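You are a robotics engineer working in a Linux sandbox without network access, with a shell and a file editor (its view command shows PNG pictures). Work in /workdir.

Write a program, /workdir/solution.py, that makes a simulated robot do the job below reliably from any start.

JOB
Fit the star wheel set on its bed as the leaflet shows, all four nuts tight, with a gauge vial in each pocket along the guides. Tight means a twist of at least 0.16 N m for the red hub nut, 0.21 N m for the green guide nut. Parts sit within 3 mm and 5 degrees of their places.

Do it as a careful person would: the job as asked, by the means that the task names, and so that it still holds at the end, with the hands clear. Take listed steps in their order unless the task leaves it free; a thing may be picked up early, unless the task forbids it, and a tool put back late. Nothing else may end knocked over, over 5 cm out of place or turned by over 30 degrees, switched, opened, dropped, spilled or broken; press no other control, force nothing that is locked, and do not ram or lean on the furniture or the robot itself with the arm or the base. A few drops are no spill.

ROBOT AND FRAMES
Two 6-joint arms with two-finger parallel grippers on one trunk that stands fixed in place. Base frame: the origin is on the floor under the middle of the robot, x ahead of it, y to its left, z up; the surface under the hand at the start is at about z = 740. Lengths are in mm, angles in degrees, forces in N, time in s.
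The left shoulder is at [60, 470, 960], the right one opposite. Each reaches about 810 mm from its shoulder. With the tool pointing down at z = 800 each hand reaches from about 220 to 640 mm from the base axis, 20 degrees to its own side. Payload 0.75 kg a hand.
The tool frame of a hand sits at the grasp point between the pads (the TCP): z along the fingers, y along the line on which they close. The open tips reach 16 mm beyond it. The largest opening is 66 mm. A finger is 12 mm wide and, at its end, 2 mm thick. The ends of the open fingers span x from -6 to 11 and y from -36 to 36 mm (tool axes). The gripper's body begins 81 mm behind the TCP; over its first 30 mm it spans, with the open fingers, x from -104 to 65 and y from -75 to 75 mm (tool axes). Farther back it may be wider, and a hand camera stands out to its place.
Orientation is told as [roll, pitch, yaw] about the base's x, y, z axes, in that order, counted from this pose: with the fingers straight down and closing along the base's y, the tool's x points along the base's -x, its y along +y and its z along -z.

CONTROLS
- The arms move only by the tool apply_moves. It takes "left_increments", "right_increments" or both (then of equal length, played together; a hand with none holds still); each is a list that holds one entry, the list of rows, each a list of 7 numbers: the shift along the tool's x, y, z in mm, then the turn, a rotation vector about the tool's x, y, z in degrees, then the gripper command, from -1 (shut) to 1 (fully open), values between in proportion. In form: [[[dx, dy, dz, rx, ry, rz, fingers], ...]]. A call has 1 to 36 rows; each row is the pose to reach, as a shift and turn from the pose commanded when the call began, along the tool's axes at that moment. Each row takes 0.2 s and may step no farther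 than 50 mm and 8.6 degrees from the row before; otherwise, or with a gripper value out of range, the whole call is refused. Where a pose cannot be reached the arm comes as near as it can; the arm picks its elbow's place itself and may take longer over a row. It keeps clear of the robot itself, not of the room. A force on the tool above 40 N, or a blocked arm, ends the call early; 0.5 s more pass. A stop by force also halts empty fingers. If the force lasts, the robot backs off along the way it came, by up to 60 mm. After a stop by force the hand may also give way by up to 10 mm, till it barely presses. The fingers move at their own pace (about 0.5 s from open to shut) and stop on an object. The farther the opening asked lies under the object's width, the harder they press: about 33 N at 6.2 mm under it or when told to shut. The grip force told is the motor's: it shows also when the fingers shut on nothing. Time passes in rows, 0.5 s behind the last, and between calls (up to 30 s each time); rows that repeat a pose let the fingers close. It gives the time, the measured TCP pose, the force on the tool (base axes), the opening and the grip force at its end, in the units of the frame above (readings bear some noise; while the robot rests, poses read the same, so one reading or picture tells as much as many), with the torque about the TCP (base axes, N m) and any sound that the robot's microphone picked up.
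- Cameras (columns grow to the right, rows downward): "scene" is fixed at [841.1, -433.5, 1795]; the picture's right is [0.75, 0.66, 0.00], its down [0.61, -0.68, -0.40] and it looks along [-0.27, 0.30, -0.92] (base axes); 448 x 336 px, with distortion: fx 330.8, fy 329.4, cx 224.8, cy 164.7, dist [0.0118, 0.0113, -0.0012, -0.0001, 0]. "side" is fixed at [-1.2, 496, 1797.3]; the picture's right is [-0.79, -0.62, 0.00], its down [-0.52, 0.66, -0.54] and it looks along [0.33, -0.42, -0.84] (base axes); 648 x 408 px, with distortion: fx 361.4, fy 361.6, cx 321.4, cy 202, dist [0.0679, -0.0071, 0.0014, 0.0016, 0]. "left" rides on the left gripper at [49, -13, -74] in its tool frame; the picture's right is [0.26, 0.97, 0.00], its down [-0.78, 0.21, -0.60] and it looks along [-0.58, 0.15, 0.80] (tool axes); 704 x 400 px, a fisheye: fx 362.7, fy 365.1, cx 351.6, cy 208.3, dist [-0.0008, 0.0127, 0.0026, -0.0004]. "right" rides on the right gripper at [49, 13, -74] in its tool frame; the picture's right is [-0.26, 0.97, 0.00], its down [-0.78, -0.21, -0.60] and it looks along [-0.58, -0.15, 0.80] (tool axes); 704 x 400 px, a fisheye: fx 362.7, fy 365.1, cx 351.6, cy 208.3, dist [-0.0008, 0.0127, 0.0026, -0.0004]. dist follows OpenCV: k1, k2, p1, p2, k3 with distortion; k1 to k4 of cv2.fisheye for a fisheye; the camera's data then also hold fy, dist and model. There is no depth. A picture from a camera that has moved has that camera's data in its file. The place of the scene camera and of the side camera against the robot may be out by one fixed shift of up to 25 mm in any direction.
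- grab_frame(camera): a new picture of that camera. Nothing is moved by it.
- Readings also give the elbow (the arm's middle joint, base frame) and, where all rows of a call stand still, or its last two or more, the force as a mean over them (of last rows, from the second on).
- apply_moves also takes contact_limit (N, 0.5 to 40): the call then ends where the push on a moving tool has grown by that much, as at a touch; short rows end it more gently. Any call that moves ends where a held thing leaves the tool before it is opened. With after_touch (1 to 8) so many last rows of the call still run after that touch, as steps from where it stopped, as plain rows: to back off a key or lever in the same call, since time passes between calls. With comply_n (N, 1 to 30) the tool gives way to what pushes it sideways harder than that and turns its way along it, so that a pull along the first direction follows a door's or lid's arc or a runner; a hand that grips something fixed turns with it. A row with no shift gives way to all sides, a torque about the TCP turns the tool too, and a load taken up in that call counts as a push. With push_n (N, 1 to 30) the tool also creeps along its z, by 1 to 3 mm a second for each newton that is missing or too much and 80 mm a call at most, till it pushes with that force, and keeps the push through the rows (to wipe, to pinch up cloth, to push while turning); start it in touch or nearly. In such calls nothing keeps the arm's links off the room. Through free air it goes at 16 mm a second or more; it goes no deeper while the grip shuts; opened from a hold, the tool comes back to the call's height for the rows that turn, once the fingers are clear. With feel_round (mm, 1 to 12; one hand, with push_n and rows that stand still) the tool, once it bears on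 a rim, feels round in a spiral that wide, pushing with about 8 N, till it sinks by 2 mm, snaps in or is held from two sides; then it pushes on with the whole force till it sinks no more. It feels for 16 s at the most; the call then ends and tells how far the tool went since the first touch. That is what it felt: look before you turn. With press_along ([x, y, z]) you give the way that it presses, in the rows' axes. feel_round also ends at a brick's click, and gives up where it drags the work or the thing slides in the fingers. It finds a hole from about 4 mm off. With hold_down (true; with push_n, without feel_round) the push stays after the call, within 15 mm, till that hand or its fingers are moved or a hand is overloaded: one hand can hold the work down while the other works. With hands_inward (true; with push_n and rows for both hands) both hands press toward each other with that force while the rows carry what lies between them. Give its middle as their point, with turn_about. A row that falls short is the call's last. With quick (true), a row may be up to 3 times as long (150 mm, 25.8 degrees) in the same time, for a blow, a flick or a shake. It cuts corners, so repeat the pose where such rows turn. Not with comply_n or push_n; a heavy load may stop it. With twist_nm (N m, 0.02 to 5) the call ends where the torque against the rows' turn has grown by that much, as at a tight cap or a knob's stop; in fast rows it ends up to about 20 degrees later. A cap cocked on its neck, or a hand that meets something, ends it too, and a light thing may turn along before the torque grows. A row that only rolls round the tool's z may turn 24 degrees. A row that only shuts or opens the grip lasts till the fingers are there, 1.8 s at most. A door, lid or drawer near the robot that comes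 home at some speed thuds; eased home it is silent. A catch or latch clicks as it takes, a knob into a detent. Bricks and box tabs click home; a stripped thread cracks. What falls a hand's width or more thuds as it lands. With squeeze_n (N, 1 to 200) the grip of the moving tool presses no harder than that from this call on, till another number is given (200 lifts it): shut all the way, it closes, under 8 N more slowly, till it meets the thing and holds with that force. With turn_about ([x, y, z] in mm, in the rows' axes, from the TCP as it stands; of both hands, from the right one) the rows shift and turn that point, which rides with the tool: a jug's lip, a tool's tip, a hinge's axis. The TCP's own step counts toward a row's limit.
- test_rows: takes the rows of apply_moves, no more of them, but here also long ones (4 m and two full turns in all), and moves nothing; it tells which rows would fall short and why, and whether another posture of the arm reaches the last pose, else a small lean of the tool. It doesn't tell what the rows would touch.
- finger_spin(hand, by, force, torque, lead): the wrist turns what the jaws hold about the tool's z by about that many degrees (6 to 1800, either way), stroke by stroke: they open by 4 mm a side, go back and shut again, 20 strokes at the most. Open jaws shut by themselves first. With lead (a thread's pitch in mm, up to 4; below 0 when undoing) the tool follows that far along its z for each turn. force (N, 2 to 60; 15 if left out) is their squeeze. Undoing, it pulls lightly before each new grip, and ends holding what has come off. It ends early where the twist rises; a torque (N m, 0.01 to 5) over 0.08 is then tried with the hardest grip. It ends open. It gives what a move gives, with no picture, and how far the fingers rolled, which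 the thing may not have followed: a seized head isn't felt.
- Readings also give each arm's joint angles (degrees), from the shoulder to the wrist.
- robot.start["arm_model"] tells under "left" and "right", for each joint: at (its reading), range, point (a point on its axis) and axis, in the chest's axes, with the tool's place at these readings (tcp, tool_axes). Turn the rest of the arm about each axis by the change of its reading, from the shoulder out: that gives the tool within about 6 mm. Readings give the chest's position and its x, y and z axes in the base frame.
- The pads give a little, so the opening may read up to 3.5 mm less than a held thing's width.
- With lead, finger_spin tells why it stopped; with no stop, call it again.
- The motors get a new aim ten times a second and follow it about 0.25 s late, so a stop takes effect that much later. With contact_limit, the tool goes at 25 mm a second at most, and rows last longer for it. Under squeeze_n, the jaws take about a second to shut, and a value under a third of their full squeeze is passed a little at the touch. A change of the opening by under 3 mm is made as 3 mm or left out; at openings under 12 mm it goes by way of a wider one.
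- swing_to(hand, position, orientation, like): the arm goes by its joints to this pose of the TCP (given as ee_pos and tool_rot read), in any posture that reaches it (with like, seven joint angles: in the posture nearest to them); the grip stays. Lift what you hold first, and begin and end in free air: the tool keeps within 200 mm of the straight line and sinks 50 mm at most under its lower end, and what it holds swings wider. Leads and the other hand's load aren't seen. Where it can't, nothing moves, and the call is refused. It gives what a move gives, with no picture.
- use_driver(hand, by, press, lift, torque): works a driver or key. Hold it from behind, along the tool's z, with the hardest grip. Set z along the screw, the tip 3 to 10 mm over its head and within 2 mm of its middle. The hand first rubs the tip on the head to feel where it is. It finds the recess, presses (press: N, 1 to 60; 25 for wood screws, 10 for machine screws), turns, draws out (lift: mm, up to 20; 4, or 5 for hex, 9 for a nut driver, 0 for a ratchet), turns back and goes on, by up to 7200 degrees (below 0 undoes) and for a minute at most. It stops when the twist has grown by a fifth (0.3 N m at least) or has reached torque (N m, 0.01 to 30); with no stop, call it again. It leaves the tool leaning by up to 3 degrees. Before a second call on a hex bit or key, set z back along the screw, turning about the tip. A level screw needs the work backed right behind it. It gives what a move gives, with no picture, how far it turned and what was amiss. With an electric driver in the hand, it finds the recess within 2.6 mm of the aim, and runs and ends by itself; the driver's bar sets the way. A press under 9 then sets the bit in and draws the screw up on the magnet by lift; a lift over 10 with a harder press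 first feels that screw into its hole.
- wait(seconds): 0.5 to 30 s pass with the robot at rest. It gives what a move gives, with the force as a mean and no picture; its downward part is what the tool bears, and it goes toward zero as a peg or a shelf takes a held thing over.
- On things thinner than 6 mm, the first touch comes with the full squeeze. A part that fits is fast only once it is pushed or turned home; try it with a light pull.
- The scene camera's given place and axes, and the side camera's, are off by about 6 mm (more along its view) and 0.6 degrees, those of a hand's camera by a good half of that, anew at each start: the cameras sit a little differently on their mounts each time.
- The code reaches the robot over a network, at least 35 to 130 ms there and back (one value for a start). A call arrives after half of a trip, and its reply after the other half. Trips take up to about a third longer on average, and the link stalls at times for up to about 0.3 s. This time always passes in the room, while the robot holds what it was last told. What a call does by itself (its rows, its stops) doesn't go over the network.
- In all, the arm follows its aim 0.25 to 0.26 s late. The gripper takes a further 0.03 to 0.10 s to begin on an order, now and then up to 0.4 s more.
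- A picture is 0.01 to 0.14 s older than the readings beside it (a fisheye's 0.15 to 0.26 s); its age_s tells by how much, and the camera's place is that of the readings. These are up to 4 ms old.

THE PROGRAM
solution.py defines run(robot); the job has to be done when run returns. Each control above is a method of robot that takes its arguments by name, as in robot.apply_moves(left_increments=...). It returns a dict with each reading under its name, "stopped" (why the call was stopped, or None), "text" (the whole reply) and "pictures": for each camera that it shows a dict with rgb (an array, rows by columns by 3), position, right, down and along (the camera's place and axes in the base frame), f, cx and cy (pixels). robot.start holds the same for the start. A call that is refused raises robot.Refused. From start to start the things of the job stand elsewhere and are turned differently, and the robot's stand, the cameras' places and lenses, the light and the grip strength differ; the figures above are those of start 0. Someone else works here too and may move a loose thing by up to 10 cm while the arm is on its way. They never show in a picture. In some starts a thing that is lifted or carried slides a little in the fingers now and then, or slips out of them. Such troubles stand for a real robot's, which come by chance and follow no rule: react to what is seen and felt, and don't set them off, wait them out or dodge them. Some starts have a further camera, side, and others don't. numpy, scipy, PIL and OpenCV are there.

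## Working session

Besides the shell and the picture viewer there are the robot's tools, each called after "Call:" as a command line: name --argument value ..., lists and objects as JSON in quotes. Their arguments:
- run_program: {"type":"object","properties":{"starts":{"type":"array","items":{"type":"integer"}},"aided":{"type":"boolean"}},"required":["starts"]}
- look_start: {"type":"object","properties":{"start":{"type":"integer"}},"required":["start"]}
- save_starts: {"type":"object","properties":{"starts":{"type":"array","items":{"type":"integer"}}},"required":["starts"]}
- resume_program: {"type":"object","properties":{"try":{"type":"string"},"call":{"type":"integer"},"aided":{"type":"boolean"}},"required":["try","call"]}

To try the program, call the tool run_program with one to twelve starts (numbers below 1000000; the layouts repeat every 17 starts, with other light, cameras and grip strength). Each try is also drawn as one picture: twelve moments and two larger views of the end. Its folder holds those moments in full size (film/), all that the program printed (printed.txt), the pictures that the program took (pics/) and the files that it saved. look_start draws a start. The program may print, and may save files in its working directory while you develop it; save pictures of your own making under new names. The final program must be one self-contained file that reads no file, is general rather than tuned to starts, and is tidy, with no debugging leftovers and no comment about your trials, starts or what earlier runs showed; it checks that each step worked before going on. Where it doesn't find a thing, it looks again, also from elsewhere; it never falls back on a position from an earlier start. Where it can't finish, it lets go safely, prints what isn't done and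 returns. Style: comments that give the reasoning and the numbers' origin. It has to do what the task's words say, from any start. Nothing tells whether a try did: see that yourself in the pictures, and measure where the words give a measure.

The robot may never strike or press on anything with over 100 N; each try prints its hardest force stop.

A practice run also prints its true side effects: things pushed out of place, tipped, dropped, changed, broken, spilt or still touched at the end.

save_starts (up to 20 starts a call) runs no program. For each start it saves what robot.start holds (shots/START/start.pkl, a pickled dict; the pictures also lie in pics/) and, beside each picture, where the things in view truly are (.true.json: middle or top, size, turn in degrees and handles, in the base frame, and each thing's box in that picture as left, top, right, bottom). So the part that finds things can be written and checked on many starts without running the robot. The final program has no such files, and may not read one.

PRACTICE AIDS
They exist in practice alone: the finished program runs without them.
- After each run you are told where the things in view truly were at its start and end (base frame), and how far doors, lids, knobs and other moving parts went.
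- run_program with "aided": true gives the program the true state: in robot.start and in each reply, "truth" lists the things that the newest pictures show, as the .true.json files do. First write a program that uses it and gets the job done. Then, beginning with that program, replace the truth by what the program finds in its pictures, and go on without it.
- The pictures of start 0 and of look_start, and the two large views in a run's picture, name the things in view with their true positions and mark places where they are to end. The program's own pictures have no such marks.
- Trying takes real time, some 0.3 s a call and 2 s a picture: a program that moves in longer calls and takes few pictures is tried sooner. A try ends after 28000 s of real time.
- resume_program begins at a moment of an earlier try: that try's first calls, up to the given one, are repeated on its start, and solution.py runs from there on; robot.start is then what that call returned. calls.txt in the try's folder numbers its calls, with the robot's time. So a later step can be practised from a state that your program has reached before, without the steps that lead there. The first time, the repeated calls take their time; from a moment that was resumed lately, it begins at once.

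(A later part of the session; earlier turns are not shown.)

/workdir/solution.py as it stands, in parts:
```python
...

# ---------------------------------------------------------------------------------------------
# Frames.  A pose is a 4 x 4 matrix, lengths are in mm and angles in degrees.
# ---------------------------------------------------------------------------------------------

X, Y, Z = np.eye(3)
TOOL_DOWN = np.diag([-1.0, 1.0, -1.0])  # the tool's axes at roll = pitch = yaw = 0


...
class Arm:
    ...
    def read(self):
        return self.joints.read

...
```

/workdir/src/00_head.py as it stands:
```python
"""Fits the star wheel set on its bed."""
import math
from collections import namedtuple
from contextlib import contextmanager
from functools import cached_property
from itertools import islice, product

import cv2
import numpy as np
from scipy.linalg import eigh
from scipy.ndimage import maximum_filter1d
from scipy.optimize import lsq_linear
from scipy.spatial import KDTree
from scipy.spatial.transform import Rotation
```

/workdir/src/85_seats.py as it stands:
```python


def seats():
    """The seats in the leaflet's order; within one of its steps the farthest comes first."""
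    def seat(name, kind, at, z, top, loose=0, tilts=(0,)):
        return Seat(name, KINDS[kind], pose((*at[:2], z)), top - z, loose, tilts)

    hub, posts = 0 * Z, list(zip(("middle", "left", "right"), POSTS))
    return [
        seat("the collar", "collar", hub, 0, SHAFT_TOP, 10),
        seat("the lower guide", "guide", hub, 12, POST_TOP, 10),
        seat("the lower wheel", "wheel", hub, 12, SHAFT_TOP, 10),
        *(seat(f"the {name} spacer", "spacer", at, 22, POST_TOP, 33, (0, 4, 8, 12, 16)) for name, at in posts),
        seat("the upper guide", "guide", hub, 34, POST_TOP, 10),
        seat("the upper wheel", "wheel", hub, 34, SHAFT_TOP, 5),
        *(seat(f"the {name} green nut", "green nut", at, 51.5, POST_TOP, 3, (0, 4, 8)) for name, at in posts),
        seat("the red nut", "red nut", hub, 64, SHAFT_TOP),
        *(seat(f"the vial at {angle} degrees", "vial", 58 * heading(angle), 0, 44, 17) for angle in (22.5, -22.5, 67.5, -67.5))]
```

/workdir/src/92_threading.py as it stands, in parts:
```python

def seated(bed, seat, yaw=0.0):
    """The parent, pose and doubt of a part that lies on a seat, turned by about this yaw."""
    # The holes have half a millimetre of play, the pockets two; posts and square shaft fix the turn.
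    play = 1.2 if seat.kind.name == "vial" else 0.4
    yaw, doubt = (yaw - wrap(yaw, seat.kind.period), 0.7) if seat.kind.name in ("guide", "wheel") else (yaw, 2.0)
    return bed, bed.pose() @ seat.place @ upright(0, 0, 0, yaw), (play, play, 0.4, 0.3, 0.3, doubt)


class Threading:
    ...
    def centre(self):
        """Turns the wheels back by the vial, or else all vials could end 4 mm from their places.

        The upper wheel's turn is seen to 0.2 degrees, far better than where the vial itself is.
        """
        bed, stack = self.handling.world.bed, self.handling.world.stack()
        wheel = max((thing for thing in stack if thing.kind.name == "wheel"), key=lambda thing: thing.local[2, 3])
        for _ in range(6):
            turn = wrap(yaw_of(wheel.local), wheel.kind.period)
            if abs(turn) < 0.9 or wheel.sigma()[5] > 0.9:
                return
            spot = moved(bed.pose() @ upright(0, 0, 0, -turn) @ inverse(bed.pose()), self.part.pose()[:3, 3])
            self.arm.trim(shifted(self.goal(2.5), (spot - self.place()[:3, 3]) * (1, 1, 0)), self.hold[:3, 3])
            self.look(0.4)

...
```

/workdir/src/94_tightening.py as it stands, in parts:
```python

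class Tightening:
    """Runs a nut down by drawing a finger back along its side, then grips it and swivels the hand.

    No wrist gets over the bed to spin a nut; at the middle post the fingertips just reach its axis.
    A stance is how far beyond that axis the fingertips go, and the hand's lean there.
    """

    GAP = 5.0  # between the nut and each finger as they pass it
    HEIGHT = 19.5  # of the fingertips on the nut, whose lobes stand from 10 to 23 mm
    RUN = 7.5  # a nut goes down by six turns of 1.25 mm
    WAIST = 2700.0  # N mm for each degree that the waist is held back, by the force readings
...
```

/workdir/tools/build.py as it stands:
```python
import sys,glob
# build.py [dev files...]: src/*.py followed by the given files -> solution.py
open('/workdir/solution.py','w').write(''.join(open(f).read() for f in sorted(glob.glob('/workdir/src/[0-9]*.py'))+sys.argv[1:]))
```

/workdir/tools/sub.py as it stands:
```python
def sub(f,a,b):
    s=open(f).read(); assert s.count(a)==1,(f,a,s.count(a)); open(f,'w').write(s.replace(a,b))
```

```bash
cd /workdir && ls runs | tail -30; d=$(ls -d runs/059* | head -1); ls $d | head; for d in runs/057* runs/059*; do [ -d $d ] && { echo "== $d"; grep -i "stopped" $d/printed.txt | cut -c1-200 | head -6; }; done
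```

```text
054_start146
054_start148
054_start151
054_start152
055_start138
056_start148
057_start200
057_start201
057_start202
057_start203
057_start204
057_start205
057_start206
057_start207
057_start208
057_start209
057_start210
057_start211
059_start212
059_start213
059_start214
059_start215
059_start216
059_start217
059_start218
059_start219
059_start220
059_start221
059_start222
059_start223
calls.txt
ck_on10_946.txt
ck_on11_1109.txt
ck_on8_545.txt
ck_on9_760.txt
ck_s0_82.txt
ck_s10_895.txt
ck_s11_1071.txt
ck_s12_1225.txt
ck_s13_1282.txt
== runs/057_start200
n591 the left arm was stopped: stopped in row 15 (left hand): the force on the tool passed its limit at 54 N (the readings are from after the stop); the commanded pose is now the measured one
n603 the left arm was stopped: stopped in row 13 (left hand): the force on the tool passed its limit at 53 N (the readings are from after the stop); the commanded pose is now the measured one
n618 the left arm was stopped: stopped in row 11 (left hand): the force on the tool passed its limit at 44 N (the readings are from after the stop); the commanded pose is now the measured one
n630 the left arm was stopped: stopped in row 6 (left hand): the force on the tool passed its limit at 40 N (the readings are from after the stop); the commanded pose is now the measured one
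== runs/057_start201
== runs/057_start202
n752 the left arm was stopped: stopped in row 15 (left hand): the force on the tool passed its limit at 73 N (the readings are from after the stop); the commanded pose is now the measured one
n788 the left arm was stopped: stopped in row 12 (left hand): the force on the tool passed its limit at 53 N (the readings are from after the stop); the commanded pose is now the measured one
n800 the left arm was stopped: stopped in row 7 (left hand): the force on the tool passed its limit at 44 N (the readings are from after the stop); the commanded pose is now the measured one
n812 the left arm was stopped: stopped in row 12 (left hand): the force on the tool passed its limit at 53 N (the readings are from after the stop); the commanded pose is now the measured one
== runs/057_start203
n678 the left arm was stopped: stopped in row 8 (left hand): the force on the tool passed its limit at 45 N (the readings are from after the stop); the commanded pose is now the measured one
n693 the left arm was stopped: stopped in row 7 (left hand): the force on the tool passed its limit at 40 N (the readings are from after the stop); the commanded pose is now the measured one
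n716 the left arm was stopped: stopped in row 14 (left hand): the force on the tool passed its limit at 55 N (the readings are from after the stop); the commanded pose is now the measured one
n728 the left arm was stopped: stopped in row 13 (left hand): the force on the tool passed its limit at 53 N (the readings are from after the stop); the commanded pose is now the measured one
n740 the left arm was stopped: stopped in row 14 (left hand): the force on the tool passed its limit at 53 N (the readings are from after the stop); the commanded pose is now the measured one
n752 the left arm was stopped: stopped in row 15 (left hand): the force on the tool passed its limit at 56 N (the readings are from after the stop); the commanded pose is now the measured one
== runs/057_start204
n742 the left arm was stopped: stopped in row 16 (left hand): the force on the tool passed its limit at 56 N (the readings are from after the stop); the commanded pose is now the measured one
n830 the left arm was stopped: stopped in row 9 (left hand): the force on the tool passed its limit at 43 N (the readings are from after the stop); the commanded pose is now the measured one
n844 the left arm was stopped: stopped in row 15 (left hand): the force on the tool passed its limit at 54 N (the readings are from after the stop); the commanded pose is now the measured one
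n857 the left arm was stopped: stopped in row 9 (left hand): the force on the tool passed its limit at 40 N (the readings are from after the stop); the commanded pose is now the measured one
n873 the left arm was stopped: stopped in row 8 (left hand): the force on the tool passed its limit at 42 N (the readings are from after the stop); the commanded pose is now the measured one
n887 the left arm was stopped: stopped in row 15 (left hand): the force on the tool passed its limit at 52 N (the readings are from after the stop); the commanded pose is now the measured one
== runs/057_start205
== runs/057_start206
n977 the left arm was stopped: stopped in row 2 (left hand): the force on the tool passed its limit at 48 N (the readings are from after the stop); the commanded pose is now the measured one
n1192 the left arm was stopped: stopped in row 5 (left hand): the force on the tool passed its limit at 52 N (the readings are from after the stop); the commanded pose is now the measured one
n1913 the left arm was stopped: stopped in row 2 (left hand): the force on the tool passed its limit at 40 N (the readings are from after the stop); the commanded pose is now the measured one
n1996 the left arm was stopped: stopped in row 5 (left hand): the force on the tool passed its limit at 62 N (the readings are from after the stop); the commanded pose is now the measured one
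n2150 the left arm was stopped: stopped in row 2 (left hand): the force on the tool passed its limit at 50 N (the readings are from after the stop); the commanded pose is now the measured one
n2529 the left arm was stopped: stopped in row 8 (left hand): the force on the tool passed its limit at 40 N (the readings are from after the stop); the commanded pose is now the measured one
== runs/057_start207
n249 the right arm was stopped: stopped in row 24 (right hand): the force on the tool passed its limit at 42 N (the readings are from after the stop); the commanded pose is now the measured one
n279 the right arm was stopped: stopped in row 23 (right hand): the force on the tool passed its limit at 64 N (the readings are from after the stop); the commanded pose is now the measured one
n1254 the left arm was stopped: stopped in row 7 (left hand): the held thing left the tool; the commanded pose is now the measured one
n1421 the left arm was stopped: stopped in row 6 (left hand): the force on the tool passed its limit at 40 N (the readings are from after the stop); the commanded pose is now the measured one
n1525 the left arm was stopped: stopped in row 1 (left hand): the force on the tool passed its limit at 46 N (the readings are from after the stop); the commanded pose is now the measured one
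== runs/057_start208
n1302 the left arm was stopped: stopped in row 5 (left hand): the force on the tool passed its limit at 45 N (the readings are from after the stop); the commanded pose is now the measured one
== runs/057_start209
n1151 the left arm was stopped: stopped in row 10 (left hand): the held thing left the tool; the commanded pose is now the measured one
n1367 the right arm was stopped: stopped in row 6 (right hand): the held thing left the tool; the commanded pose is now the measured one
== runs/057_start210
n146 the left arm was stopped: stopped in row 6 (left hand): the held thing left the tool; the commanded pose is now the measured one
== runs/057_start211
== runs/059_start212
n663 the left arm was stopped: stopped in row 14 (left hand): the force on the tool passed its limit at 56 N (the readings are from after the stop); the commanded pose is now the measured one
== runs/059_start213
n745 the left arm was stopped: stopped in row 13 (left hand): the force on the tool passed its limit at 57 N (the readings are from after the stop); the commanded pose is now the measured one
n759 the left arm was stopped: stopped in row 9 (left hand): the force on the tool passed its limit at 44 N (the readings are from after the stop); the commanded pose is now the measured one
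n772 the left arm was stopped: stopped in row 11 (left hand): the force on the tool passed its limit at 43 N (the readings are from after the stop); the commanded pose is now the measured one
n786 the left arm was stopped: stopped in row 9 (left hand): the force on the tool passed its limit at 40 N (the readings are from after the stop); the commanded pose is now the measured one
n801 the left arm was stopped: stopped in row 10 (left hand): the force on the tool passed its limit at 46 N (the readings are from after the stop); the commanded pose is now the measured one
== runs/059_start214
== runs/059_start215
n395 the left arm was stopped: stopped in row 10 (left hand): the held thing left the tool; the commanded pose is now the measured one
n472 the right arm was stopped: stopped in row 7 (right hand): the held thing left the tool; the commanded pose is now the measured one
n684 the left arm was stopped: stopped in row 18 (left hand): the force on the tool passed its limit at 73 N (the readings are from after the stop); the commanded pose is now the measured one
n696 the left arm was stopped: stopped in row 10 (left hand): the force on the tool passed its limit at 40 N (the readings are from after the stop); the commanded pose is now the measured one
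n721 the left arm was stopped: stopped in row 10 (left hand): the force on the tool passed its limit at 49 N (the readings are from after the stop); the commanded pose is now the measured one
n735 the left arm was stopped: stopped in row 9 (left hand): the force on the tool passed its limit at 50 N (the readings are from after the stop); the commanded pose is now the measured one
== runs/059_start216
n679 the left arm was stopped: stopped in row 12 (left hand): the force on the tool passed its limit at 62 N (the readings are from after the stop); the commanded pose is now the measured one
n702 the left arm was stopped: stopped in row 15 (left hand): the force on the tool passed its limit at 53 N (the readings are from after the stop); the commanded pose is now the measured one
n718 the left arm was stopped: stopped in row 14 (left hand): the force on the tool passed its limit at 50 N (the readings are from after the stop); the commanded pose is now the measured one
n733 the left arm was stopped: stopped in row 16 (left hand): the force on the tool passed its limit at 52 N (the readings are from after the stop); the commanded pose is now the measured one
n746 the left arm was stopped: stopped in row 10 (left hand): the force on the tool passed its limit at 48 N (the readings are from after the stop); the commanded pose is now the measured one
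n758 the left arm was stopped: stopped in row 8 (left hand): the force on the tool passed its limit at 45 N (the readings are from after the stop); the commanded pose is now the measured one
== runs/059_start217
n618 the left arm was stopped: stopped in row 11 (left hand): the force on the tool passed its limit at 51 N (the readings are from after the stop); the commanded pose is now the measured one
n632 the left arm was stopped: stopped in row 15 (left hand): the force on the tool passed its limit at 53 N (the readings are from after the stop); the commanded pose is now the measured one
n659 the left arm was stopped: stopped in row 16 (left hand): the force on the tool passed its limit at 53 N (the readings are from after the stop); the commanded pose is now the measured one
n1185 the left arm was stopped: stopped in row 8 (left hand): the held thing left the tool; the commanded pose is now the measured one
== runs/059_start218
== runs/059_start219
== runs/059_start220
n704 the left arm was stopped: stopped in row 13 (left hand): the force on the tool passed its limit at 67 N (the readings are from after the stop); the commanded pose is now the measured one
n705 the left arm was stopped: stopped (left hand): the force on the tool passed its limit at 53 N (the readings are from after the stop); the commanded pose is now the measured one
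n750 the left arm was stopped: stopped in row 15 (left hand): the force on the tool passed its limit at 54 N (the readings are from after the stop); the commanded pose is now the measured one
n765 the left arm was stopped: stopped in row 12 (left hand): the force on the tool passed its limit at 52 N (the readings are from after the stop); the commanded pose is now the measured one
n781 the left arm was stopped: stopped in row 8 (left hand): the force on the tool passed its limit at 45 N (the readings are from after the stop); the commanded pose is now the measured one
n796 the left arm was stopped: stopped in row 9 (left hand): the force on the tool passed its limit at 41 N (the readings are from after the stop); the commanded pose is now the measured one
== runs/059_start221
n784 the left arm was stopped: stopped in row 7 (left hand): the force on the tool passed its limit at 40 N (the readings are from after the stop); the commanded pose is now the measured one
n794 the left arm was stopped: stopped in row 9 (left hand): the force on the tool passed its limit at 67 N (the readings are from after the stop); the commanded pose is now the measured one
n847 the left arm was stopped: stopped in row 16 (left hand): the force on the tool passed its limit at 53 N (the readings are from after the stop); the commanded pose is now the measured one
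n860 the left arm was stopped: stopped in row 8 (left hand): the force on the tool passed its limit at 40 N (the readings are from after the stop); the commanded pose is now the measured one
n885 the left arm was stopped: stopped in row 9 (left hand): the force on the tool passed its limit at 40 N (the readings are from after the stop); the commanded pose is now the measured one
n913 the left arm was stopped: stopped in row 8 (left hand): the force on the tool passed its limit at 43 N (the readings are from after the stop); the commanded pose is now the measured one
== runs/059_start222
== runs/059_start223
n664 the left arm was stopped: stopped in row 16 (left hand): the force on the tool passed its limit at 53 N (the readings are from after the stop); the commanded pose is now the measured one
n680 the left arm was stopped: stopped in row 9 (left hand): the force on the tool passed its limit at 40 N (the readings are from after the stop); the commanded pose is now the measured one
n694 the left arm was stopped: stopped in row 13 (left hand): the force on the tool passed its limit at 60 N (the readings are from after the stop); the commanded pose is now the measured one
n709 the left arm was stopped: stopped in row 10 (left hand): the force on the tool passed its limit at 40 N (the readings are from after the stop); the commanded pose is now the measured one
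n723 the left arm was stopped: stopped in row 10 (left hand): the force on the tool passed its limit at 40 N (the readings are from after the stop); the commanded pose is now the measured one
n737 the left arm was stopped: stopped in row 10 (left hand): the force on the tool passed its limit at 40 N (the readings are from after the stop); the commanded pose is now the measured one
```

```bash
cd /workdir && cat > /tmp/ed.py <<'EOF'
from sub import sub
sub('src/92_threading.py', "if abs(turn) < 0.9 or", "if abs(turn) < 0.7 or")
sub('src/00_head.py', '"""Fits the star wheel set on its bed."""', '''"""Fits the star wheel set on its bed, in the leaflet's order.

That is: the collar, a guide and a wheel, three spacers, the second guide and wheel, three green
nuts and the red one, each tightened, and four vials.  The hands' cameras find everything by fitting
the parts' known shapes to the pictures' edges, and the same sightings correct the arms' readings.
Each part is seen in the fingers and then on its seat; what has failed is tried again another way.
"""''')
sub('src/92_threading.py', '''

def seated(bed, seat, yaw=0.0):''', '''

# ---------------------------------------------------------------------------------------------
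# Putting a part on its seat.
# ---------------------------------------------------------------------------------------------

def seated(bed, seat, yaw=0.0):''')
sub('src/94_tightening.py', '''

class Tightening:''', '''

# ---------------------------------------------------------------------------------------------
# Tightening a nut.
# ---------------------------------------------------------------------------------------------

class Tightening:''')
sub('src/85_seats.py', '''

def seats():''', '''

# ---------------------------------------------------------------------------------------------
# What the leaflet shows.  The heights add up from those of the parts beneath.
# ---------------------------------------------------------------------------------------------

def seats():''')
EOF
PYTHONPATH=tools python /tmp/ed.py && python tools/build.py && python -c "
import ast;ast.parse(open('solution.py').read());print('ok')" && wc solution.py && head -30 solution.py && grep -n -i -E "truth|open\(|pickle|imwrite|trial|start [0-9]|earlier|debug" solution.py; python -m pyflakes solution.py 2>&1 | head; awk 'length>150' solution.py | wc -l
```

```text
ok
  2329  14638 118881 solution.py
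"""Fits the star wheel set on its bed, in the leaflet's order.

That is: the collar, a guide and a wheel, three spacers, the second guide and wheel, three green
nuts and the red one, each tightened, and four vials.  The hands' cameras find everything by fitting
the parts' known shapes to the pictures' edges, and the same sightings correct the arms' readings.
Each part is seen in the fingers and then on its seat; what has failed is tried again another way.
"""
import math
from collections import namedtuple
from contextlib import contextmanager
from functools import cached_property
from itertools import islice, product

import cv2
import numpy as np
from scipy.linalg import eigh
from scipy.ndimage import maximum_filter1d
from scipy.optimize import lsq_linear
from scipy.spatial import KDTree
from scipy.spatial.transform import Rotation


# ---------------------------------------------------------------------------------------------
# Frames.  A pose is a 4 x 4 matrix, lengths are in mm and angles in degrees.
# ---------------------------------------------------------------------------------------------

X, Y, Z = np.eye(3)
TOOL_DOWN = np.diag([-1.0, 1.0, -1.0])  # the tool's axes at roll = pitch = yaw = 0


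python3.13: No module named pyflakes
0
```

```bash
cd /workdir && cp solution.py old/src_only_060.py && python - <<'EOF'
import ast, builtins, importlib.util, re
src=open('solution.py').read()
spec=importlib.util.spec_from_file_location('s','solution.py'); m=importlib.util.module_from_spec(spec); spec.loader.exec_module(m)
import symtable
def walk(t):
    for s in t.get_symbols():
        if s.is_global() and s.is_referenced() and not hasattr(m,s.get_name()) and not hasattr(builtins,s.get_name()): print('undefined',s.get_name(),t.get_name())
    for c in t.get_children(): walk(c)
walk(symtable.symtable(src,'s','exec'))
tree=ast.parse(src)
names=[n.name for n in ast.walk(tree) if isinstance(n,(ast.FunctionDef,ast.ClassDef))]+[t.id for n in ast.walk(tree) if isinstance(n,ast.Assign) for t in n.targets if isinstance(t,ast.Name) and t.id.isupper()]
print('used once:',[n for n in set(names) if len(re.findall(r'\b'+n+r'\b',src))<2])
EOF
```

```text
undefined angle top
undefined post top
undefined kind top
used once: []
```

Call:
run_program --starts '[224,225,226,227,228,229,230,231,232,233,234,235]' --aided false

```text
start 224: the program ran to its end; ended at 2403 s after 1324 calls; force stops 0; side effects: none; picture: runs/060_start224/film.png
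truly, at the start (base frame, mm): shaft collar middle [350.0, -188.0, 746.0], turned -24.0 degrees; star wheel middle [615.0, -187.0, 751.0], turned -76.0 degrees; curved guide middle [490.0, 297.0, 745.0], turned -86.0 degrees; star wheel middle [674.0, -350.0, 751.0], turned 1.0 degrees; curved guide middle [667.0, 314.0, 745.0], turned -92.0 degrees; post spacer middle [292.0, -312.0, 746.0], turned -12.0 degrees; post spacer middle [429.0, -412.0, 746.0], turned -59.0 degrees; post spacer middle [322.0, -269.0, 746.0], turned 36.0 degrees; gauge vial middle [365.0, 157.0, 771.0], turned 9.0 degrees; gauge vial middle [410.0, 104.0, 771.0], turned 149.0 degrees; gauge vial middle [394.0, -10.0, 771.0], turned -22.0 degrees; gauge vial middle [445.0, -95.0, 771.0], turned -76.0 degrees; red hub nut middle [389.0, -110.0, 753.0], turned 179.0 degrees; green guide nut middle [349.0, 236.0, 753.0], turned -129.0 degrees; green guide nut middle [302.0, 83.0, 753.0], turned -86.0 degrees; green guide nut middle [411.0, 448.0, 753.0], turned -67.0 degrees
truly, at the end (base frame, mm): shaft collar middle [564.0, 30.0, 758.0], turned 3.0 degrees; star wheel middle [564.0, 30.0, 775.0], turned -90.0 degrees; curved guide middle [605.0, 30.0, 791.0], turned -90.0 degrees; star wheel middle [564.0, 30.0, 797.0], turned 0.0 degrees; curved guide middle [606.0, 30.0, 769.0], turned -90.0 degrees; post spacer middle [564.0, -57.0, 780.0], turned -70.0 degrees; post spacer middle [652.0, 30.0, 780.0], turned 11.0 degrees; post spacer middle [564.0, 117.0, 780.0], turned 84.0 degrees; gauge vial middle [616.0, 7.0, 783.0], turned -17.0 degrees; gauge vial middle [586.0, 82.0, 783.0], turned 157.0 degrees; gauge vial middle [587.0, -23.0, 783.0], turned -33.0 degrees; gauge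 vial middle [618.0, 51.0, 783.0], turned -58.0 degrees; red hub nut middle [564.0, 30.0, 821.0], turned -162.0 degrees; green guide nut middle [652.0, 30.0, 809.0], turned -62.0 degrees; green guide nut middle [564.0, 117.0, 809.0], turned -70.0 degrees; green guide nut middle [564.0, -58.0, 809.0], turned 99.0 degrees

start 225: the program ran to its end; ended at 2483 s after 1404 calls; force stops 0; side effects: none; picture: runs/060_start225/film.png
truly, at the start (base frame, mm): shaft collar middle [458.0, 223.0, 746.0], turned 94.0 degrees; star wheel middle [701.0, -238.0, 751.0], turned -97.0 degrees; curved guide middle [519.0, 360.0, 745.0], turned -9.0 degrees; star wheel middle [584.0, -287.0, 751.0], turned -133.0 degrees; curved guide middle [713.0, 311.0, 745.0], turned -93.0 degrees; post spacer middle [447.0, -41.0, 746.0], turned 74.0 degrees; post spacer middle [392.0, -329.0, 746.0], turned 3.0 degrees; post spacer middle [455.0, -324.0, 746.0], turned 127.0 degrees; gauge vial middle [611.0, 198.0, 771.0], turned 125.0 degrees; gauge vial middle [392.0, -190.0, 771.0], turned -29.0 degrees; gauge vial middle [506.0, -145.0, 771.0], turned -77.0 degrees; gauge vial middle [478.0, -90.0, 771.0], turned 118.0 degrees; red hub nut middle [358.0, 28.0, 753.0], turned -173.0 degrees; green guide nut middle [542.0, 227.0, 753.0], turned 21.0 degrees; green guide nut middle [334.0, 95.0, 753.0], turned 26.0 degrees; green guide nut middle [333.0, 293.0, 753.0], turned -80.0 degrees
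truly, at the end (base frame, mm): star wheel middle [614.0, 30.0, 797.0], turned -90.0 degrees; curved guide middle [656.0, 31.0, 791.0], turned -90.0 degrees; star wheel middle [614.0, 30.0, 775.0], turned -90.0 degrees; curved guide middle [657.0, 30.0, 769.0], turned -90.0 degrees; post spacer middle [702.0, 30.0, 780.0], turned 116.0 degrees; post spacer middle [614.0, 118.0, 780.0], turned 76.0 degrees; post spacer middle [614.0, -57.0, 780.0], turned 70.0 degrees; gauge vial middle [636.0, 84.0, 783.0], turned 123.0 degrees; gauge vial middle [667.0, 8.0, 783.0], turned 2.0 degrees; gauge vial middle [636.0, -24.0, 783.0], turned -153.0 degrees; gauge vial middle [667.0, 52.0, 783.0], turned 136.0 degrees; red hub nut middle [614.0, 30.0, 821.0], turned -100.0 degrees; green guide nut middle [701.0, 30.0, 809.0], turned -1.0 degrees; green guide nut middle [614.0, 117.0, 809.0], turned -7.0 degrees; green guide nut middle [614.0, -58.0, 809.0], turned -83.0 degrees

start 226: the program ran to its end; ended at 2254 s after 1275 calls; force stops 0; side effects: none; picture: runs/060_start226/film.png
truly, at the start (base frame, mm): shaft collar middle [321.0, -123.0, 746.0], turned 65.0 degrees; star wheel middle [663.0, -204.0, 751.0], turned -75.0 degrees; curved guide middle [515.0, 285.0, 745.0], turned -96.0 degrees; star wheel middle [510.0, -403.0, 751.0], turned 102.0 degrees; curved guide middle [672.0, 301.0, 745.0], turned -97.0 degrees; post spacer middle [345.0, 160.0, 746.0], turned -115.0 degrees; post spacer middle [395.0, -2.0, 746.0], turned 138.0 degrees; post spacer middle [346.0, -307.0, 746.0], turned 121.0 degrees; gauge vial middle [444.0, -79.0, 771.0], turned -114.0 degrees; gauge vial middle [285.0, 214.0, 771.0], turned -58.0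 degrees; gauge vial middle [320.0, 8.0, 771.0], turned 119.0 degrees; gauge vial middle [292.0, -322.0, 771.0], turned -107.0 degrees; red hub nut middle [537.0, -160.0, 753.0], turned 15.0 degrees; green guide nut middle [408.0, 87.0, 753.0], turned 110.0 degrees; green guide nut middle [417.0, 445.0, 753.0], turned -92.0 degrees; green guide nut middle [455.0, 145.0, 753.0], turned 57.0 degrees
truly, at the end (base frame, mm): star wheel middle [564.0, 30.0, 775.0], turned -90.0 degrees; curved guide middle [606.0, 29.0, 769.0], turned -90.0 degrees; star wheel middle [564.0, 30.0, 797.0], turned -90.0 degrees; curved guide middle [607.0, 30.0, 791.0], turned -90.0 degrees; post spacer middle [564.0, 118.0, 780.0], turned -107.0 degrees; post spacer middle [651.0, 30.0, 780.0], turned -132.0 degrees; post spacer middle [564.0, -57.0, 780.0], turned 66.0 degrees; gauge vial middle [618.0, 52.0, 783.0], turned -103.0 degrees; gauge vial middle [617.0, 7.0, 783.0], turned -102.0 degrees; gauge vial middle [587.0, 83.0, 783.0], turned 141.0 degrees; gauge vial middle [587.0, -23.0, 783.0], turned -14.0 degrees; red hub nut middle [564.0, 30.0, 821.0], turned -14.0 degrees; green guide nut middle [564.0, 117.0, 809.0], turned 109.0 degrees; green guide nut middle [564.0, -58.0, 809.0], turned 97.0 degrees; green guide nut middle [652.0, 30.0, 809.0], turned 44.0 degrees

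start 227: the program ran to its end; ended at 2460 s after 1402 calls; force stops 3, the hardest at 51 N; side effects: none; picture: runs/060_start227/film.png
truly, at the start (base frame, mm): shaft collar middle [370.0, -289.0, 746.0], turned -149.0 degrees; star wheel middle [693.0, -203.0, 751.0], turned -72.0 degrees; curved guide middle [586.0, 295.0, 745.0], turned -90.0 degrees; star wheel middle [637.0, -389.0, 751.0], turned -40.0 degrees; curved guide middle [708.0, 270.0, 745.0], turned -92.0 degrees; post spacer middle [516.0, -120.0, 746.0], turned 58.0 degrees; post spacer middle [351.0, -86.0, 746.0], turned 105.0 degrees; post spacer middle [576.0, -230.0, 746.0], turned 11.0 degrees; gauge vial middle [374.0, 325.0, 771.0], turned -131.0 degrees; gauge vial middle [537.0, -175.0, 771.0], turned -12.0 degrees; gauge vial middle [449.0, -28.0, 771.0], turned 39.0 degrees; gauge vial middle [373.0, 113.0, 771.0], turned -22.0 degrees; red hub nut middle [502.0, -270.0, 753.0], turned 71.0 degrees; green guide nut middle [393.0, 380.0, 753.0], turned 72.0 degrees; green guide nut middle [442.0, 286.0, 753.0], turned 28.0 degrees; green guide nut middle [426.0, 98.0, 753.0], turned 152.0 degrees
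truly, at the end (base frame, mm): shaft collar middle [613.0, 30.0, 758.0], turned 178.0 degrees; star wheel middle [614.0, 30.0, 797.0], turned -91.0 degrees; curved guide middle [656.0, 29.0, 791.0], turned -90.0 degrees; star wheel middle [614.0, 30.0, 775.0], turned 0.0 degrees; curved guide middle [656.0, 29.0, 769.0], turned -90.0 degrees; post spacer middle [615.0, 117.0, 780.0], turned 82.0 degrees; post spacer middle [702.0, 30.0, 780.0], turned 153.0 degrees; post spacer middle [614.0, -57.0, 780.0], turned 4.0 degrees; gauge vial middle [374.0, 325.0, 771.0], turned -131.0 degrees; gauge vial middle [537.0, -175.0, 771.0], turned -12.0 degrees; gauge vial middle [666.0, 51.0, 783.0], turned 99.0 degrees; gauge vial middle [668.0, 8.0, 803.0], turned 13.0 degrees; red hub nut middle [614.0, 30.0, 821.0], turned 100.0 degrees; green guide nut middle [614.0, -58.0, 809.0], turned -75.0 degrees; green guide nut middle [614.0, 117.0, 809.0], turned -61.0 degrees; green guide nut middle [702.0, 30.0, 809.0], turned 175.0 degrees
the left arm was stopped: stopped in row 10 (left hand): the held thing left the tool; the commanded pose is now the measured one
the left arm has fallen short
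the left arm has fallen short
the left arm has fallen short
the left arm has fallen short
the left arm has fallen short
the left arm has fallen short
the left arm was stopped: stopped (left hand): the force on the tool passed its limit at 51 N (the readings are from after the stop); the commanded pose is now the measured one
the left arm was stopped: stopped (left hand): the force on the tool passed its limit at 49 N (the readings are from after the stop); the commanded pose is now the measured one
the left arm was stopped: stopped in row 3 (left hand): the force on the tool passed its limit at 47 N (the readings are from after the stop); the commanded pose is now the measured one
the left arm was stopped: stopped (left hand): the held thing left the tool; the commanded pose is now the measured one
the vial is not where it was
not done: the vial at -22.5 degrees, the vial at 67.5 degrees, the vial at -67.5 degrees

start 228: the program ran to its end; ended at 2873 s after 1698 calls; force stops 0; side effects: none; picture: runs/060_start228/film.png
truly, at the start (base frame, mm): shaft collar middle [338.0, 1.0, 746.0], turned 160.0 degrees; star wheel middle [715.0, -194.0, 751.0], turned -81.0 degrees; curved guide middle [526.0, 341.0, 745.0], turned 99.0 degrees; star wheel middle [649.0, -383.0, 751.0], turned -4.0 degrees; curved guide middle [723.0, 291.0, 745.0], turned -97.0 degrees; post spacer middle [498.0, -422.0, 746.0], turned 154.0 degrees; post spacer middle [615.0, -116.0, 746.0], turned 81.0 degrees; post spacer middle [478.0, -348.0, 746.0], turned 173.0 degrees; gauge vial middle [451.0, 43.0, 771.0], turned 79.0 degrees; gauge vial middle [426.0, -14.0, 771.0], turned 176.0 degrees; gauge vial middle [457.0, 119.0, 771.0], turned -49.0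 degrees; gauge vial middle [553.0, -265.0, 771.0], turned -168.0 degrees; red hub nut middle [521.0, -172.0, 753.0], turned -59.0 degrees; green guide nut middle [382.0, 103.0, 753.0], turned 92.0 degrees; green guide nut middle [291.0, 157.0, 753.0], turned 118.0 degrees; green guide nut middle [392.0, 247.0, 753.0], turned 95.0 degrees
truly, at the end (base frame, mm): shaft collar middle [614.0, 29.0, 758.0], turned -102.0 degrees; star wheel middle [614.0, 30.0, 797.0], turned -90.0 degrees; curved guide middle [656.0, 30.0, 791.0], turned -90.0 degrees; star wheel middle [614.0, 30.0, 775.0], turned 89.0 degrees; curved guide middle [656.0, 30.0, 769.0], turned -90.0 degrees; post spacer middle [614.0, 118.0, 780.0], turned -120.0 degrees; post spacer middle [614.0, -57.0, 780.0], turned 82.0 degrees; post spacer middle [701.0, 30.0, 780.0], turned -119.0 degrees; gauge vial middle [638.0, 83.0, 783.0], turned 100.0 degrees; gauge vial middle [668.0, 51.0, 783.0], turned -117.0 degrees; gauge vial middle [636.0, -24.0, 783.0], turned -69.0 degrees; gauge vial middle [666.0, 7.0, 783.0], turned -144.0 degrees; red hub nut middle [614.0, 30.0, 821.0], turned -18.0 degrees; green guide nut middle [701.0, 30.0, 809.0], turned 117.0 degrees; green guide nut middle [614.0, -57.0, 809.0], turned -1.0 degrees; green guide nut middle [614.0, 118.0, 809.0], turned 105.0 degrees
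the spacer is not where it was
no hand gets a guide there

start 229: the program ran to its end; ended at 2574 s after 1477 calls; force stops 5, the hardest at 48 N; side effects: none; picture: runs/060_start229/film.png
truly, at the start (base frame, mm): shaft collar middle [487.0, -115.0, 746.0], turned -147.0 degrees; star wheel middle [708.0, -193.0, 751.0], turned -79.0 degrees; curved guide middle [514.0, 280.0, 745.0], turned -96.0 degrees; star wheel middle [718.0, -418.0, 751.0], turned -104.0 degrees; curved guide middle [682.0, 293.0, 745.0], turned -88.0 degrees; post spacer middle [395.0, -309.0, 746.0], turned 157.0 degrees; post spacer middle [635.0, -309.0, 746.0], turned -123.0 degrees; post spacer middle [416.0, -264.0, 746.0], turned 9.0 degrees; gauge vial middle [351.0, 146.0, 771.0], turned -66.0 degrees; gauge vial middle [361.0, -173.0, 771.0], turned -160.0 degrees; gauge vial middle [415.0, 128.0, 771.0], turned -60.0 degrees; gauge vial middle [563.0, -230.0, 771.0], turned 8.0 degrees; red hub nut middle [340.0, -364.0, 753.0], turned -178.0 degrees; green guide nut middle [523.0, 499.0, 753.0], turned -34.0 degrees; green guide nut middle [398.0, 43.0, 753.0], turned -121.0 degrees; green guide nut middle [317.0, 270.0, 753.0], turned 131.0 degrees
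truly, at the end (base frame, mm): shaft collar middle [613.0, 30.0, 758.0], turned -106.0 degrees; star wheel middle [614.0, 30.0, 797.0], turned -91.0 degrees; curved guide middle [657.0, 29.0, 791.0], turned -90.0 degrees; star wheel middle [614.0, 30.0, 775.0], turned -91.0 degrees; curved guide middle [656.0, 29.0, 769.0], turned -90.0 degrees; post spacer middle [701.0, 30.0, 780.0], turned -158.0 degrees; post spacer middle [614.0, -57.0, 780.0], turned -94.0 degrees; post spacer middle [615.0, 117.0, 780.0], turned 66.0 degrees; gauge vial middle [636.0, 84.0, 783.0], turned -84.0 degrees; gauge vial middle [668.0, 52.0, 783.0], turned -126.0 degrees; gauge vial middle [668.0, 7.0, 783.0], turned -49.0 degrees; gauge vial middle [635.0, -24.0, 783.0], turned 112.0 degrees; red hub nut middle [614.0, 30.0, 821.0], turned 102.0 degrees; green guide nut middle [702.0, 30.0, 809.0], turned -120.0 degrees; green guide nut middle [614.0, 117.0, 809.0], turned -129.0 degrees; green guide nut middle [614.0, -58.0, 809.0], turned -142.0 degrees
the collar is not where it was
the left arm was stopped: stopped in row 6 (left hand): the force on the tool passed its limit at 40 N (the readings are from after the stop); the commanded pose is now the measured one
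the left arm was stopped: stopped in row 8 (left hand): the force on the tool passed its limit at 40 N (the readings are from after the stop); the commanded pose is now the measured one
the left arm was stopped: stopped in row 9 (left hand): the force on the tool passed its limit at 40 N (the readings are from after the stop); the commanded pose is now the measured one
the left arm was stopped: stopped in row 13 (left hand): the force on the tool passed its limit at 48 N (the readings are from after the stop); the commanded pose is now the measured one
the left arm was stopped: stopped in row 10 (left hand): the force on the tool passed its limit at 40 N (the readings are from after the stop); the commanded pose is now the measured one

start 230: the program ran to its end; ended at 2458 s after 1472 calls; force stops 1, the hardest at 52 N; side effects: none; picture: runs/060_start230/film.png
truly, at the start (base frame, mm): shaft collar middle [451.0, -139.0, 746.0], turned 90.0 degrees; star wheel middle [686.0, -202.0, 751.0], turned -77.0 degrees; curved guide middle [568.0, 315.0, 745.0], turned -92.0 degrees; star wheel middle [633.0, -384.0, 751.0], turned 155.0 degrees; curved guide middle [714.0, 288.0, 745.0], turned -87.0 degrees; post spacer middle [512.0, -145.0, 746.0], turned 150.0 degrees; post spacer middle [361.0, -297.0, 746.0], turned -31.0 degrees; post spacer middle [487.0, -265.0, 746.0], turned -116.0 degrees; gauge vial middle [318.0, 255.0, 771.0], turned -126.0 degrees; gauge vial middle [567.0, -164.0, 771.0], turned 177.0 degrees; gauge vial middle [467.0, -3.0, 771.0], turned -28.0 degrees; gauge vial middle [324.0, -206.0, 771.0], turned 92.0 degrees; red hub nut middle [476.0, -206.0, 753.0], turned -22.0 degrees; green guide nut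 middle [399.0, 98.0, 753.0], turned 41.0 degrees; green guide nut middle [330.0, 159.0, 753.0], turned -63.0 degrees; green guide nut middle [423.0, 199.0, 753.0], turned 62.0 degrees
truly, at the end (base frame, mm): shaft collar middle [613.0, 30.0, 758.0], turned 112.0 degrees; star wheel middle [614.0, 30.0, 797.0], turned -91.0 degrees; curved guide middle [656.0, 29.0, 791.0], turned -90.0 degrees; star wheel middle [614.0, 30.0, 775.0], turned 179.0 degrees; curved guide middle [657.0, 29.0, 769.0], turned -90.0 degrees; post spacer middle [702.0, 30.0, 780.0], turned -142.0 degrees; post spacer middle [614.0, -57.0, 780.0], turned -120.0 degrees; post spacer middle [614.0, 117.0, 780.0], turned -59.0 degrees; gauge vial middle [636.0, 84.0, 783.0], turned -42.0 degrees; gauge vial middle [635.0, -23.0, 783.0], turned 106.0 degrees; gauge vial middle [667.0, 8.0, 783.0], turned 51.0 degrees; gauge vial middle [667.0, 52.0, 783.0], turned 131.0 degrees; red hub nut middle [614.0, 30.0, 821.0], turned -18.0 degrees; green guide nut middle [702.0, 30.0, 809.0], turned 115.0 degrees; green guide nut middle [614.0, -58.0, 809.0], turned -117.0 degrees; green guide nut middle [614.0, 117.0, 809.0], turned 53.0 degrees
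the upper guide has shifted in the fingers
the left arm was stopped: stopped in row 17 (left hand): the force on the tool passed its limit at 52 N (the readings are from after the stop); the commanded pose is now the measured one

start 231: the program ran to its end; ended at 2593 s after 1479 calls; force stops 4, the hardest at 55 N; side effects: none; picture: runs/060_start231/film.png
truly, at the start (base frame, mm): shaft collar middle [484.0, -145.0, 746.0], turned -6.0 degrees; star wheel middle [650.0, -208.0, 751.0], turned -84.0 degrees; curved guide middle [582.0, 288.0, 745.0], turned -92.0 degrees; star wheel middle [406.0, -378.0, 751.0], turned 158.0 degrees; curved guide middle [713.0, 285.0, 745.0], turned -87.0 degrees; post spacer middle [496.0, -266.0, 746.0], turned -164.0 degrees; post spacer middle [383.0, -209.0, 746.0], turned 123.0 degrees; post spacer middle [536.0, -169.0, 746.0], turned 171.0 degrees; gauge vial middle [579.0, 507.0, 771.0], turned -30.0 degrees; gauge vial middle [386.0, 63.0, 771.0], turned -42.0 degrees; gauge vial middle [420.0, -44.0, 771.0], turned -151.0 degrees; gauge vial middle [341.0, -74.0, 771.0], turned 58.0 degrees; red hub nut middle [415.0, -145.0, 753.0], turned 130.0 degrees; green guide nut middle [483.0, 252.0, 753.0], turned -129.0 degrees; green guide nut middle [423.0, 294.0, 753.0], turned 108.0 degrees; green guide nut middle [477.0, 114.0, 753.0], turned -109.0 degrees
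truly, at the end (base frame, mm): shaft collar middle [615.0, 30.0, 758.0], turned -14.0 degrees; star wheel middle [614.0, 30.0, 775.0], turned -90.0 degrees; curved guide middle [657.0, 29.0, 791.0], turned -90.0 degrees; star wheel middle [614.0, 30.0, 797.0], turned -90.0 degrees; curved guide middle [657.0, 29.0, 769.0], turned -90.0 degrees; post spacer middle [614.0, 118.0, 780.0], turned -125.0 degrees; post spacer middle [614.0, -58.0, 780.0], turned 105.0 degrees; post spacer middle [701.0, 30.0, 780.0], turned -138.0 degrees; gauge vial middle [667.0, 7.0, 783.0], turned -59.0 degrees; gauge vial middle [635.0, -24.0, 783.0], turned -75.0 degrees; gauge vial middle [668.0, 52.0, 783.0], turned -85.0 degrees; gauge vial middle [637.0, 83.0, 783.0], turned 91.0 degrees; red hub nut middle [614.0, 30.0, 821.0], turned 102.0 degrees; green guide nut middle [614.0, 117.0, 809.0], turned 171.0 degrees; green guide nut middle [614.0, -58.0, 809.0], turned 97.0 degrees; green guide nut middle [702.0, 30.0, 809.0], turned -125.0 degrees
the collar is not where it was
the left arm was stopped: stopped in row 10 (left hand): the force on the tool passed its limit at 55 N (the readings are from after the stop); the commanded pose is now the measured one
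the left arm was stopped: stopped in row 11 (left hand): the force on the tool passed its limit at 47 N (the readings are from after the stop); the commanded pose is now the measured one
the left arm was stopped: stopped in row 9 (left hand): the force on the tool passed its limit at 48 N (the readings are from after the stop); the commanded pose is now the measured one
the left arm was stopped: stopped in row 11 (left hand): the force on the tool passed its limit at 50 N (the readings are from after the stop); the commanded pose is now the measured one

start 232: the program ran to its end; ended at 2354 s after 1338 calls; force stops 0; side effects: none; picture: runs/060_start232/film.png
truly, at the start (base frame, mm): shaft collar middle [420.0, -106.0, 746.0], turned 73.0 degrees; star wheel middle [701.0, -231.0, 751.0], turned -97.0 degrees; curved guide middle [586.0, 295.0, 745.0], turned -90.0 degrees; star wheel middle [635.0, -395.0, 751.0], turned -172.0 degrees; curved guide middle [723.0, 306.0, 745.0], turned -90.0 degrees; post spacer middle [576.0, -146.0, 746.0], turned -24.0 degrees; post spacer middle [497.0, -26.0, 746.0], turned 79.0 degrees; post spacer middle [280.0, -77.0, 746.0], turned 173.0 degrees; gauge vial middle [485.0, 217.0, 771.0], turned 168.0 degrees; gauge vial middle [553.0, -202.0, 771.0], turned 164.0 degrees; gauge vial middle [417.0, 161.0, 771.0], turned -100.0 degrees; gauge vial middle [485.0, 153.0, 771.0], turned -63.0 degrees; red hub nut middle [468.0, 66.0, 753.0], turned -58.0 degrees; green guide nut middle [376.0, 398.0, 753.0], turned 70.0 degrees; green guide nut middle [403.0, -49.0, 753.0], turned -161.0 degrees; green guide nut middle [490.0, 376.0, 753.0], turned -69.0 degrees
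truly, at the end (base frame, mm): star wheel middle [614.0, 30.0, 775.0], turned -91.0 degrees; curved guide middle [656.0, 31.0, 791.0], turned -90.0 degrees; star wheel middle [614.0, 30.0, 797.0], turned -91.0 degrees; curved guide middle [656.0, 29.0, 769.0], turned -90.0 degrees; post spacer middle [614.0, -57.0, 780.0], turned 11.0 degrees; post spacer middle [615.0, 118.0, 780.0], turned 97.0 degrees; post spacer middle [702.0, 30.0, 780.0], turned -142.0 degrees; gauge vial middle [638.0, 83.0, 783.0], turned 146.0 degrees; gauge vial middle [635.0, -23.0, 783.0], turned -100.0 degrees; gauge vial middle [667.0, 7.0, 783.0], turned -87.0 degrees; gauge vial middle [667.0, 51.0, 783.0], turned -177.0 degrees; red hub nut middle [614.0, 30.0, 821.0], turned -99.0 degrees; green guide nut middle [614.0, -58.0, 809.0], turned -80.0 degrees; green guide nut middle [701.0, 30.0, 809.0], turned 175.0 degrees; green guide nut middle [614.0, 117.0, 809.0], turned -129.0 degrees

start 233: the program ran to its end; ended at 2553 s after 1490 calls; force stops 0; side effects: none; picture: runs/060_start233/film.png
truly, at the start (base frame, mm): shaft collar middle [397.0, -308.0, 746.0], turned 38.0 degrees; star wheel middle [697.0, -207.0, 751.0], turned -83.0 degrees; curved guide middle [586.0, 295.0, 745.0], turned -90.0 degrees; star wheel middle [722.0, -396.0, 751.0], turned 2.0 degrees; curved guide middle [728.0, 319.0, 745.0], turned -90.0 degrees; post spacer middle [476.0, -22.0, 746.0], turned -148.0 degrees; post spacer middle [520.0, -430.0, 746.0], turned -166.0 degrees; post spacer middle [517.0, -260.0, 746.0], turned 122.0 degrees; gauge vial middle [388.0, 257.0, 771.0], turned 62.0 degrees; gauge vial middle [355.0, 135.0, 771.0], turned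 -115.0 degrees; gauge vial middle [467.0, 207.0, 771.0], turned -93.0 degrees; gauge vial middle [432.0, 112.0, 771.0], turned 28.0 degrees; red hub nut middle [589.0, -448.0, 753.0], turned 12.0 degrees; green guide nut middle [424.0, 317.0, 753.0], turned -146.0 degrees; green guide nut middle [426.0, 43.0, 753.0], turned 147.0 degrees; green guide nut middle [327.0, 307.0, 753.0], turned 150.0 degrees
truly, at the end (base frame, mm): shaft collar middle [615.0, 30.0, 758.0], turned 79.0 degrees; star wheel middle [614.0, 30.0, 775.0], turned -89.0 degrees; curved guide middle [656.0, 30.0, 791.0], turned -90.0 degrees; star wheel middle [614.0, 30.0, 797.0], turned 1.0 degrees; curved guide middle [656.0, 29.0, 769.0], turned -90.0 degrees; post spacer middle [702.0, 30.0, 780.0], turned -178.0 degrees; post spacer middle [614.0, 117.0, 780.0], turned -104.0 degrees; post spacer middle [614.0, -57.0, 780.0], turned 108.0 degrees; gauge vial middle [638.0, -23.0, 783.0], turned 99.0 degrees; gauge vial middle [667.0, 53.0, 783.0], turned -100.0 degrees; gauge vial middle [635.0, 84.0, 783.0], turned -112.0 degrees; gauge vial middle [669.0, 8.0, 783.0], turned 51.0 degrees; red hub nut middle [614.0, 30.0, 821.0], turned 43.0 degrees; green guide nut middle [702.0, 30.0, 809.0], turned -58.0 degrees; green guide nut middle [614.0, 117.0, 809.0], turned 122.0 degrees; green guide nut middle [614.0, -58.0, 809.0], turned -130.0 degrees
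the guide is not where it was
the left arm was stopped: stopped in row 16 (left hand): the held thing left the tool; the commanded pose is now the measured one

start 234: the program ran to its end; ended at 2448 s after 1464 calls; force stops 4, the hardest at 54 N; side effects: none; picture: runs/060_start234/film.png
truly, at the start (base frame, mm): shaft collar middle [461.0, 31.0, 746.0], turned 95.0 degrees; star wheel middle [651.0, -189.0, 751.0], turned 146.0 degrees; curved guide middle [570.0, 327.0, 745.0], turned -86.0 degrees; star wheel middle [617.0, -421.0, 751.0], turned 145.0 degrees; curved guide middle [710.0, 277.0, 745.0], turned -88.0 degrees; post spacer middle [440.0, -52.0, 746.0], turned 58.0 degrees; post spacer middle [400.0, 9.0, 746.0], turned -85.0 degrees; post spacer middle [408.0, -341.0, 746.0], turned -145.0 degrees; gauge vial middle [412.0, 183.0, 771.0], turned -38.0 degrees; gauge vial middle [423.0, 341.0, 771.0], turned 151.0 degrees; gauge vial middle [379.0, 113.0, 771.0], turned 73.0 degrees; gauge vial middle [441.0, -139.0, 771.0], turned 6.0 degrees; red hub nut middle [517.0, -267.0, 753.0], turned -83.0 degrees; green guide nut middle [535.0, 512.0, 753.0], turned 176.0 degrees; green guide nut middle [486.0, 190.0, 753.0], turned -74.0 degrees; green guide nut middle [339.0, 242.0, 753.0], turned 155.0 degrees
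truly, at the end (base frame, mm): shaft collar middle [614.0, 30.0, 758.0], turned 80.0 degrees; star wheel middle [614.0, 30.0, 797.0], turned 179.0 degrees; curved guide middle [656.0, 29.0, 791.0], turned -90.0 degrees; star wheel middle [614.0, 30.0, 775.0], turned -180.0 degrees; curved guide middle [657.0, 29.0, 769.0], turned -90.0 degrees; post spacer middle [702.0, 30.0, 780.0], turned 83.0 degrees; post spacer middle [614.0, 118.0, 780.0], turned -64.0 degrees; post spacer middle [614.0, -58.0, 780.0], turned 152.0 degrees; gauge vial middle [668.0, 8.0, 783.0], turned -42.0 degrees; gauge vial middle [635.0, -22.0, 783.0], turned -148.0 degrees; gauge vial middle [636.0, 84.0, 783.0], turned 64.0 degrees; gauge vial middle [668.0, 53.0, 783.0], turned 41.0 degrees; red hub nut middle [614.0, 30.0, 821.0], turned -68.0 degrees; green guide nut middle [702.0, 30.0, 809.0], turned 116.0 degrees; green guide nut middle [614.0, 117.0, 809.0], turned -129.0 degrees; green guide nut middle [614.0, -58.0, 809.0], turned -145.0 degrees
the guide is not where it was
the left arm was stopped: stopped in row 14 (left hand): the force on the tool passed its limit at 49 N (the readings are from after the stop); the commanded pose is now the measured one
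the left arm was stopped: stopped in row 9 (left hand): the force on the tool passed its limit at 46 N (the readings are from after the stop); the commanded pose is now the measured one
the left arm was stopped: stopped in row 12 (left hand): the force on the tool passed its limit at 53 N (the readings are from after the stop); the commanded pose is now the measured one
the left arm was stopped: stopped in row 12 (left hand): the force on the tool passed its limit at 54 N (the readings are from after the stop); the commanded pose is now the measured one
the vial at -67.5 degrees has shifted in the fingers

start 235: the program ran to its end; ended at 2455 s after 1423 calls; force stops 0; side effects: none; picture: runs/060_start235/film.png
truly, at the start (base frame, mm): shaft collar middle [455.0, -159.0, 746.0], turned -68.0 degrees; star wheel middle [736.0, -281.0, 751.0], turned -104.0 degrees; curved guide middle [536.0, 295.0, 745.0], turned -90.0 degrees; star wheel middle [534.0, -321.0, 751.0], turned -110.0 degrees; curved guide middle [671.0, 307.0, 745.0], turned -95.0 degrees; post spacer middle [415.0, -217.0, 746.0], turned 85.0 degrees; post spacer middle [545.0, -185.0, 746.0], turned -115.0 degrees; post spacer middle [423.0, -99.0, 746.0], turned -26.0 degrees; gauge vial middle [341.0, 6.0, 771.0], turned 77.0 degrees; gauge vial middle [376.0, 154.0, 771.0], turned 94.0 degrees; gauge vial middle [372.0, 255.0, 771.0], turned 153.0 degrees; gauge vial middle [429.0, 174.0, 771.0], turned -93.0 degrees; red hub nut middle [347.0, -231.0, 753.0], turned -121.0 degrees; green guide nut middle [288.0, 295.0, 753.0], turned 53.0 degrees; green guide nut middle [350.0, 349.0, 753.0], turned -161.0 degrees; green guide nut middle [439.0, 65.0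, 753.0], turned 94.0 degrees
truly, at the end (base frame, mm): shaft collar middle [564.0, 29.0, 758.0], turned -159.0 degrees; star wheel middle [564.0, 30.0, 775.0], turned -89.0 degrees; curved guide middle [606.0, 30.0, 769.0], turned -90.0 degrees; star wheel middle [564.0, 30.0, 797.0], turned -178.0 degrees; curved guide middle [606.0, 30.0, 791.0], turned -90.0 degrees; post spacer middle [565.0, 117.0, 780.0], turned 132.0 degrees; post spacer middle [565.0, -58.0, 780.0], turned -103.0 degrees; post spacer middle [652.0, 30.0, 780.0], turned -21.0 degrees; gauge vial middle [618.0, 53.0, 783.0], turned 115.0 degrees; gauge vial middle [618.0, 9.0, 783.0], turned 67.0 degrees; gauge vial middle [587.0, -21.0, 783.0], turned 4.0 degrees; gauge vial middle [586.0, 84.0, 783.0], turned -92.0 degrees; red hub nut middle [564.0, 30.0, 822.0], turned 169.0 degrees; green guide nut middle [564.0, -58.0, 809.0], turned 94.0 degrees; green guide nut middle [652.0, 30.0, 809.0], turned -135.0 degrees; green guide nut middle [564.0, 117.0, 809.0], turned 50.0 degrees
the wheel is not where it was
```

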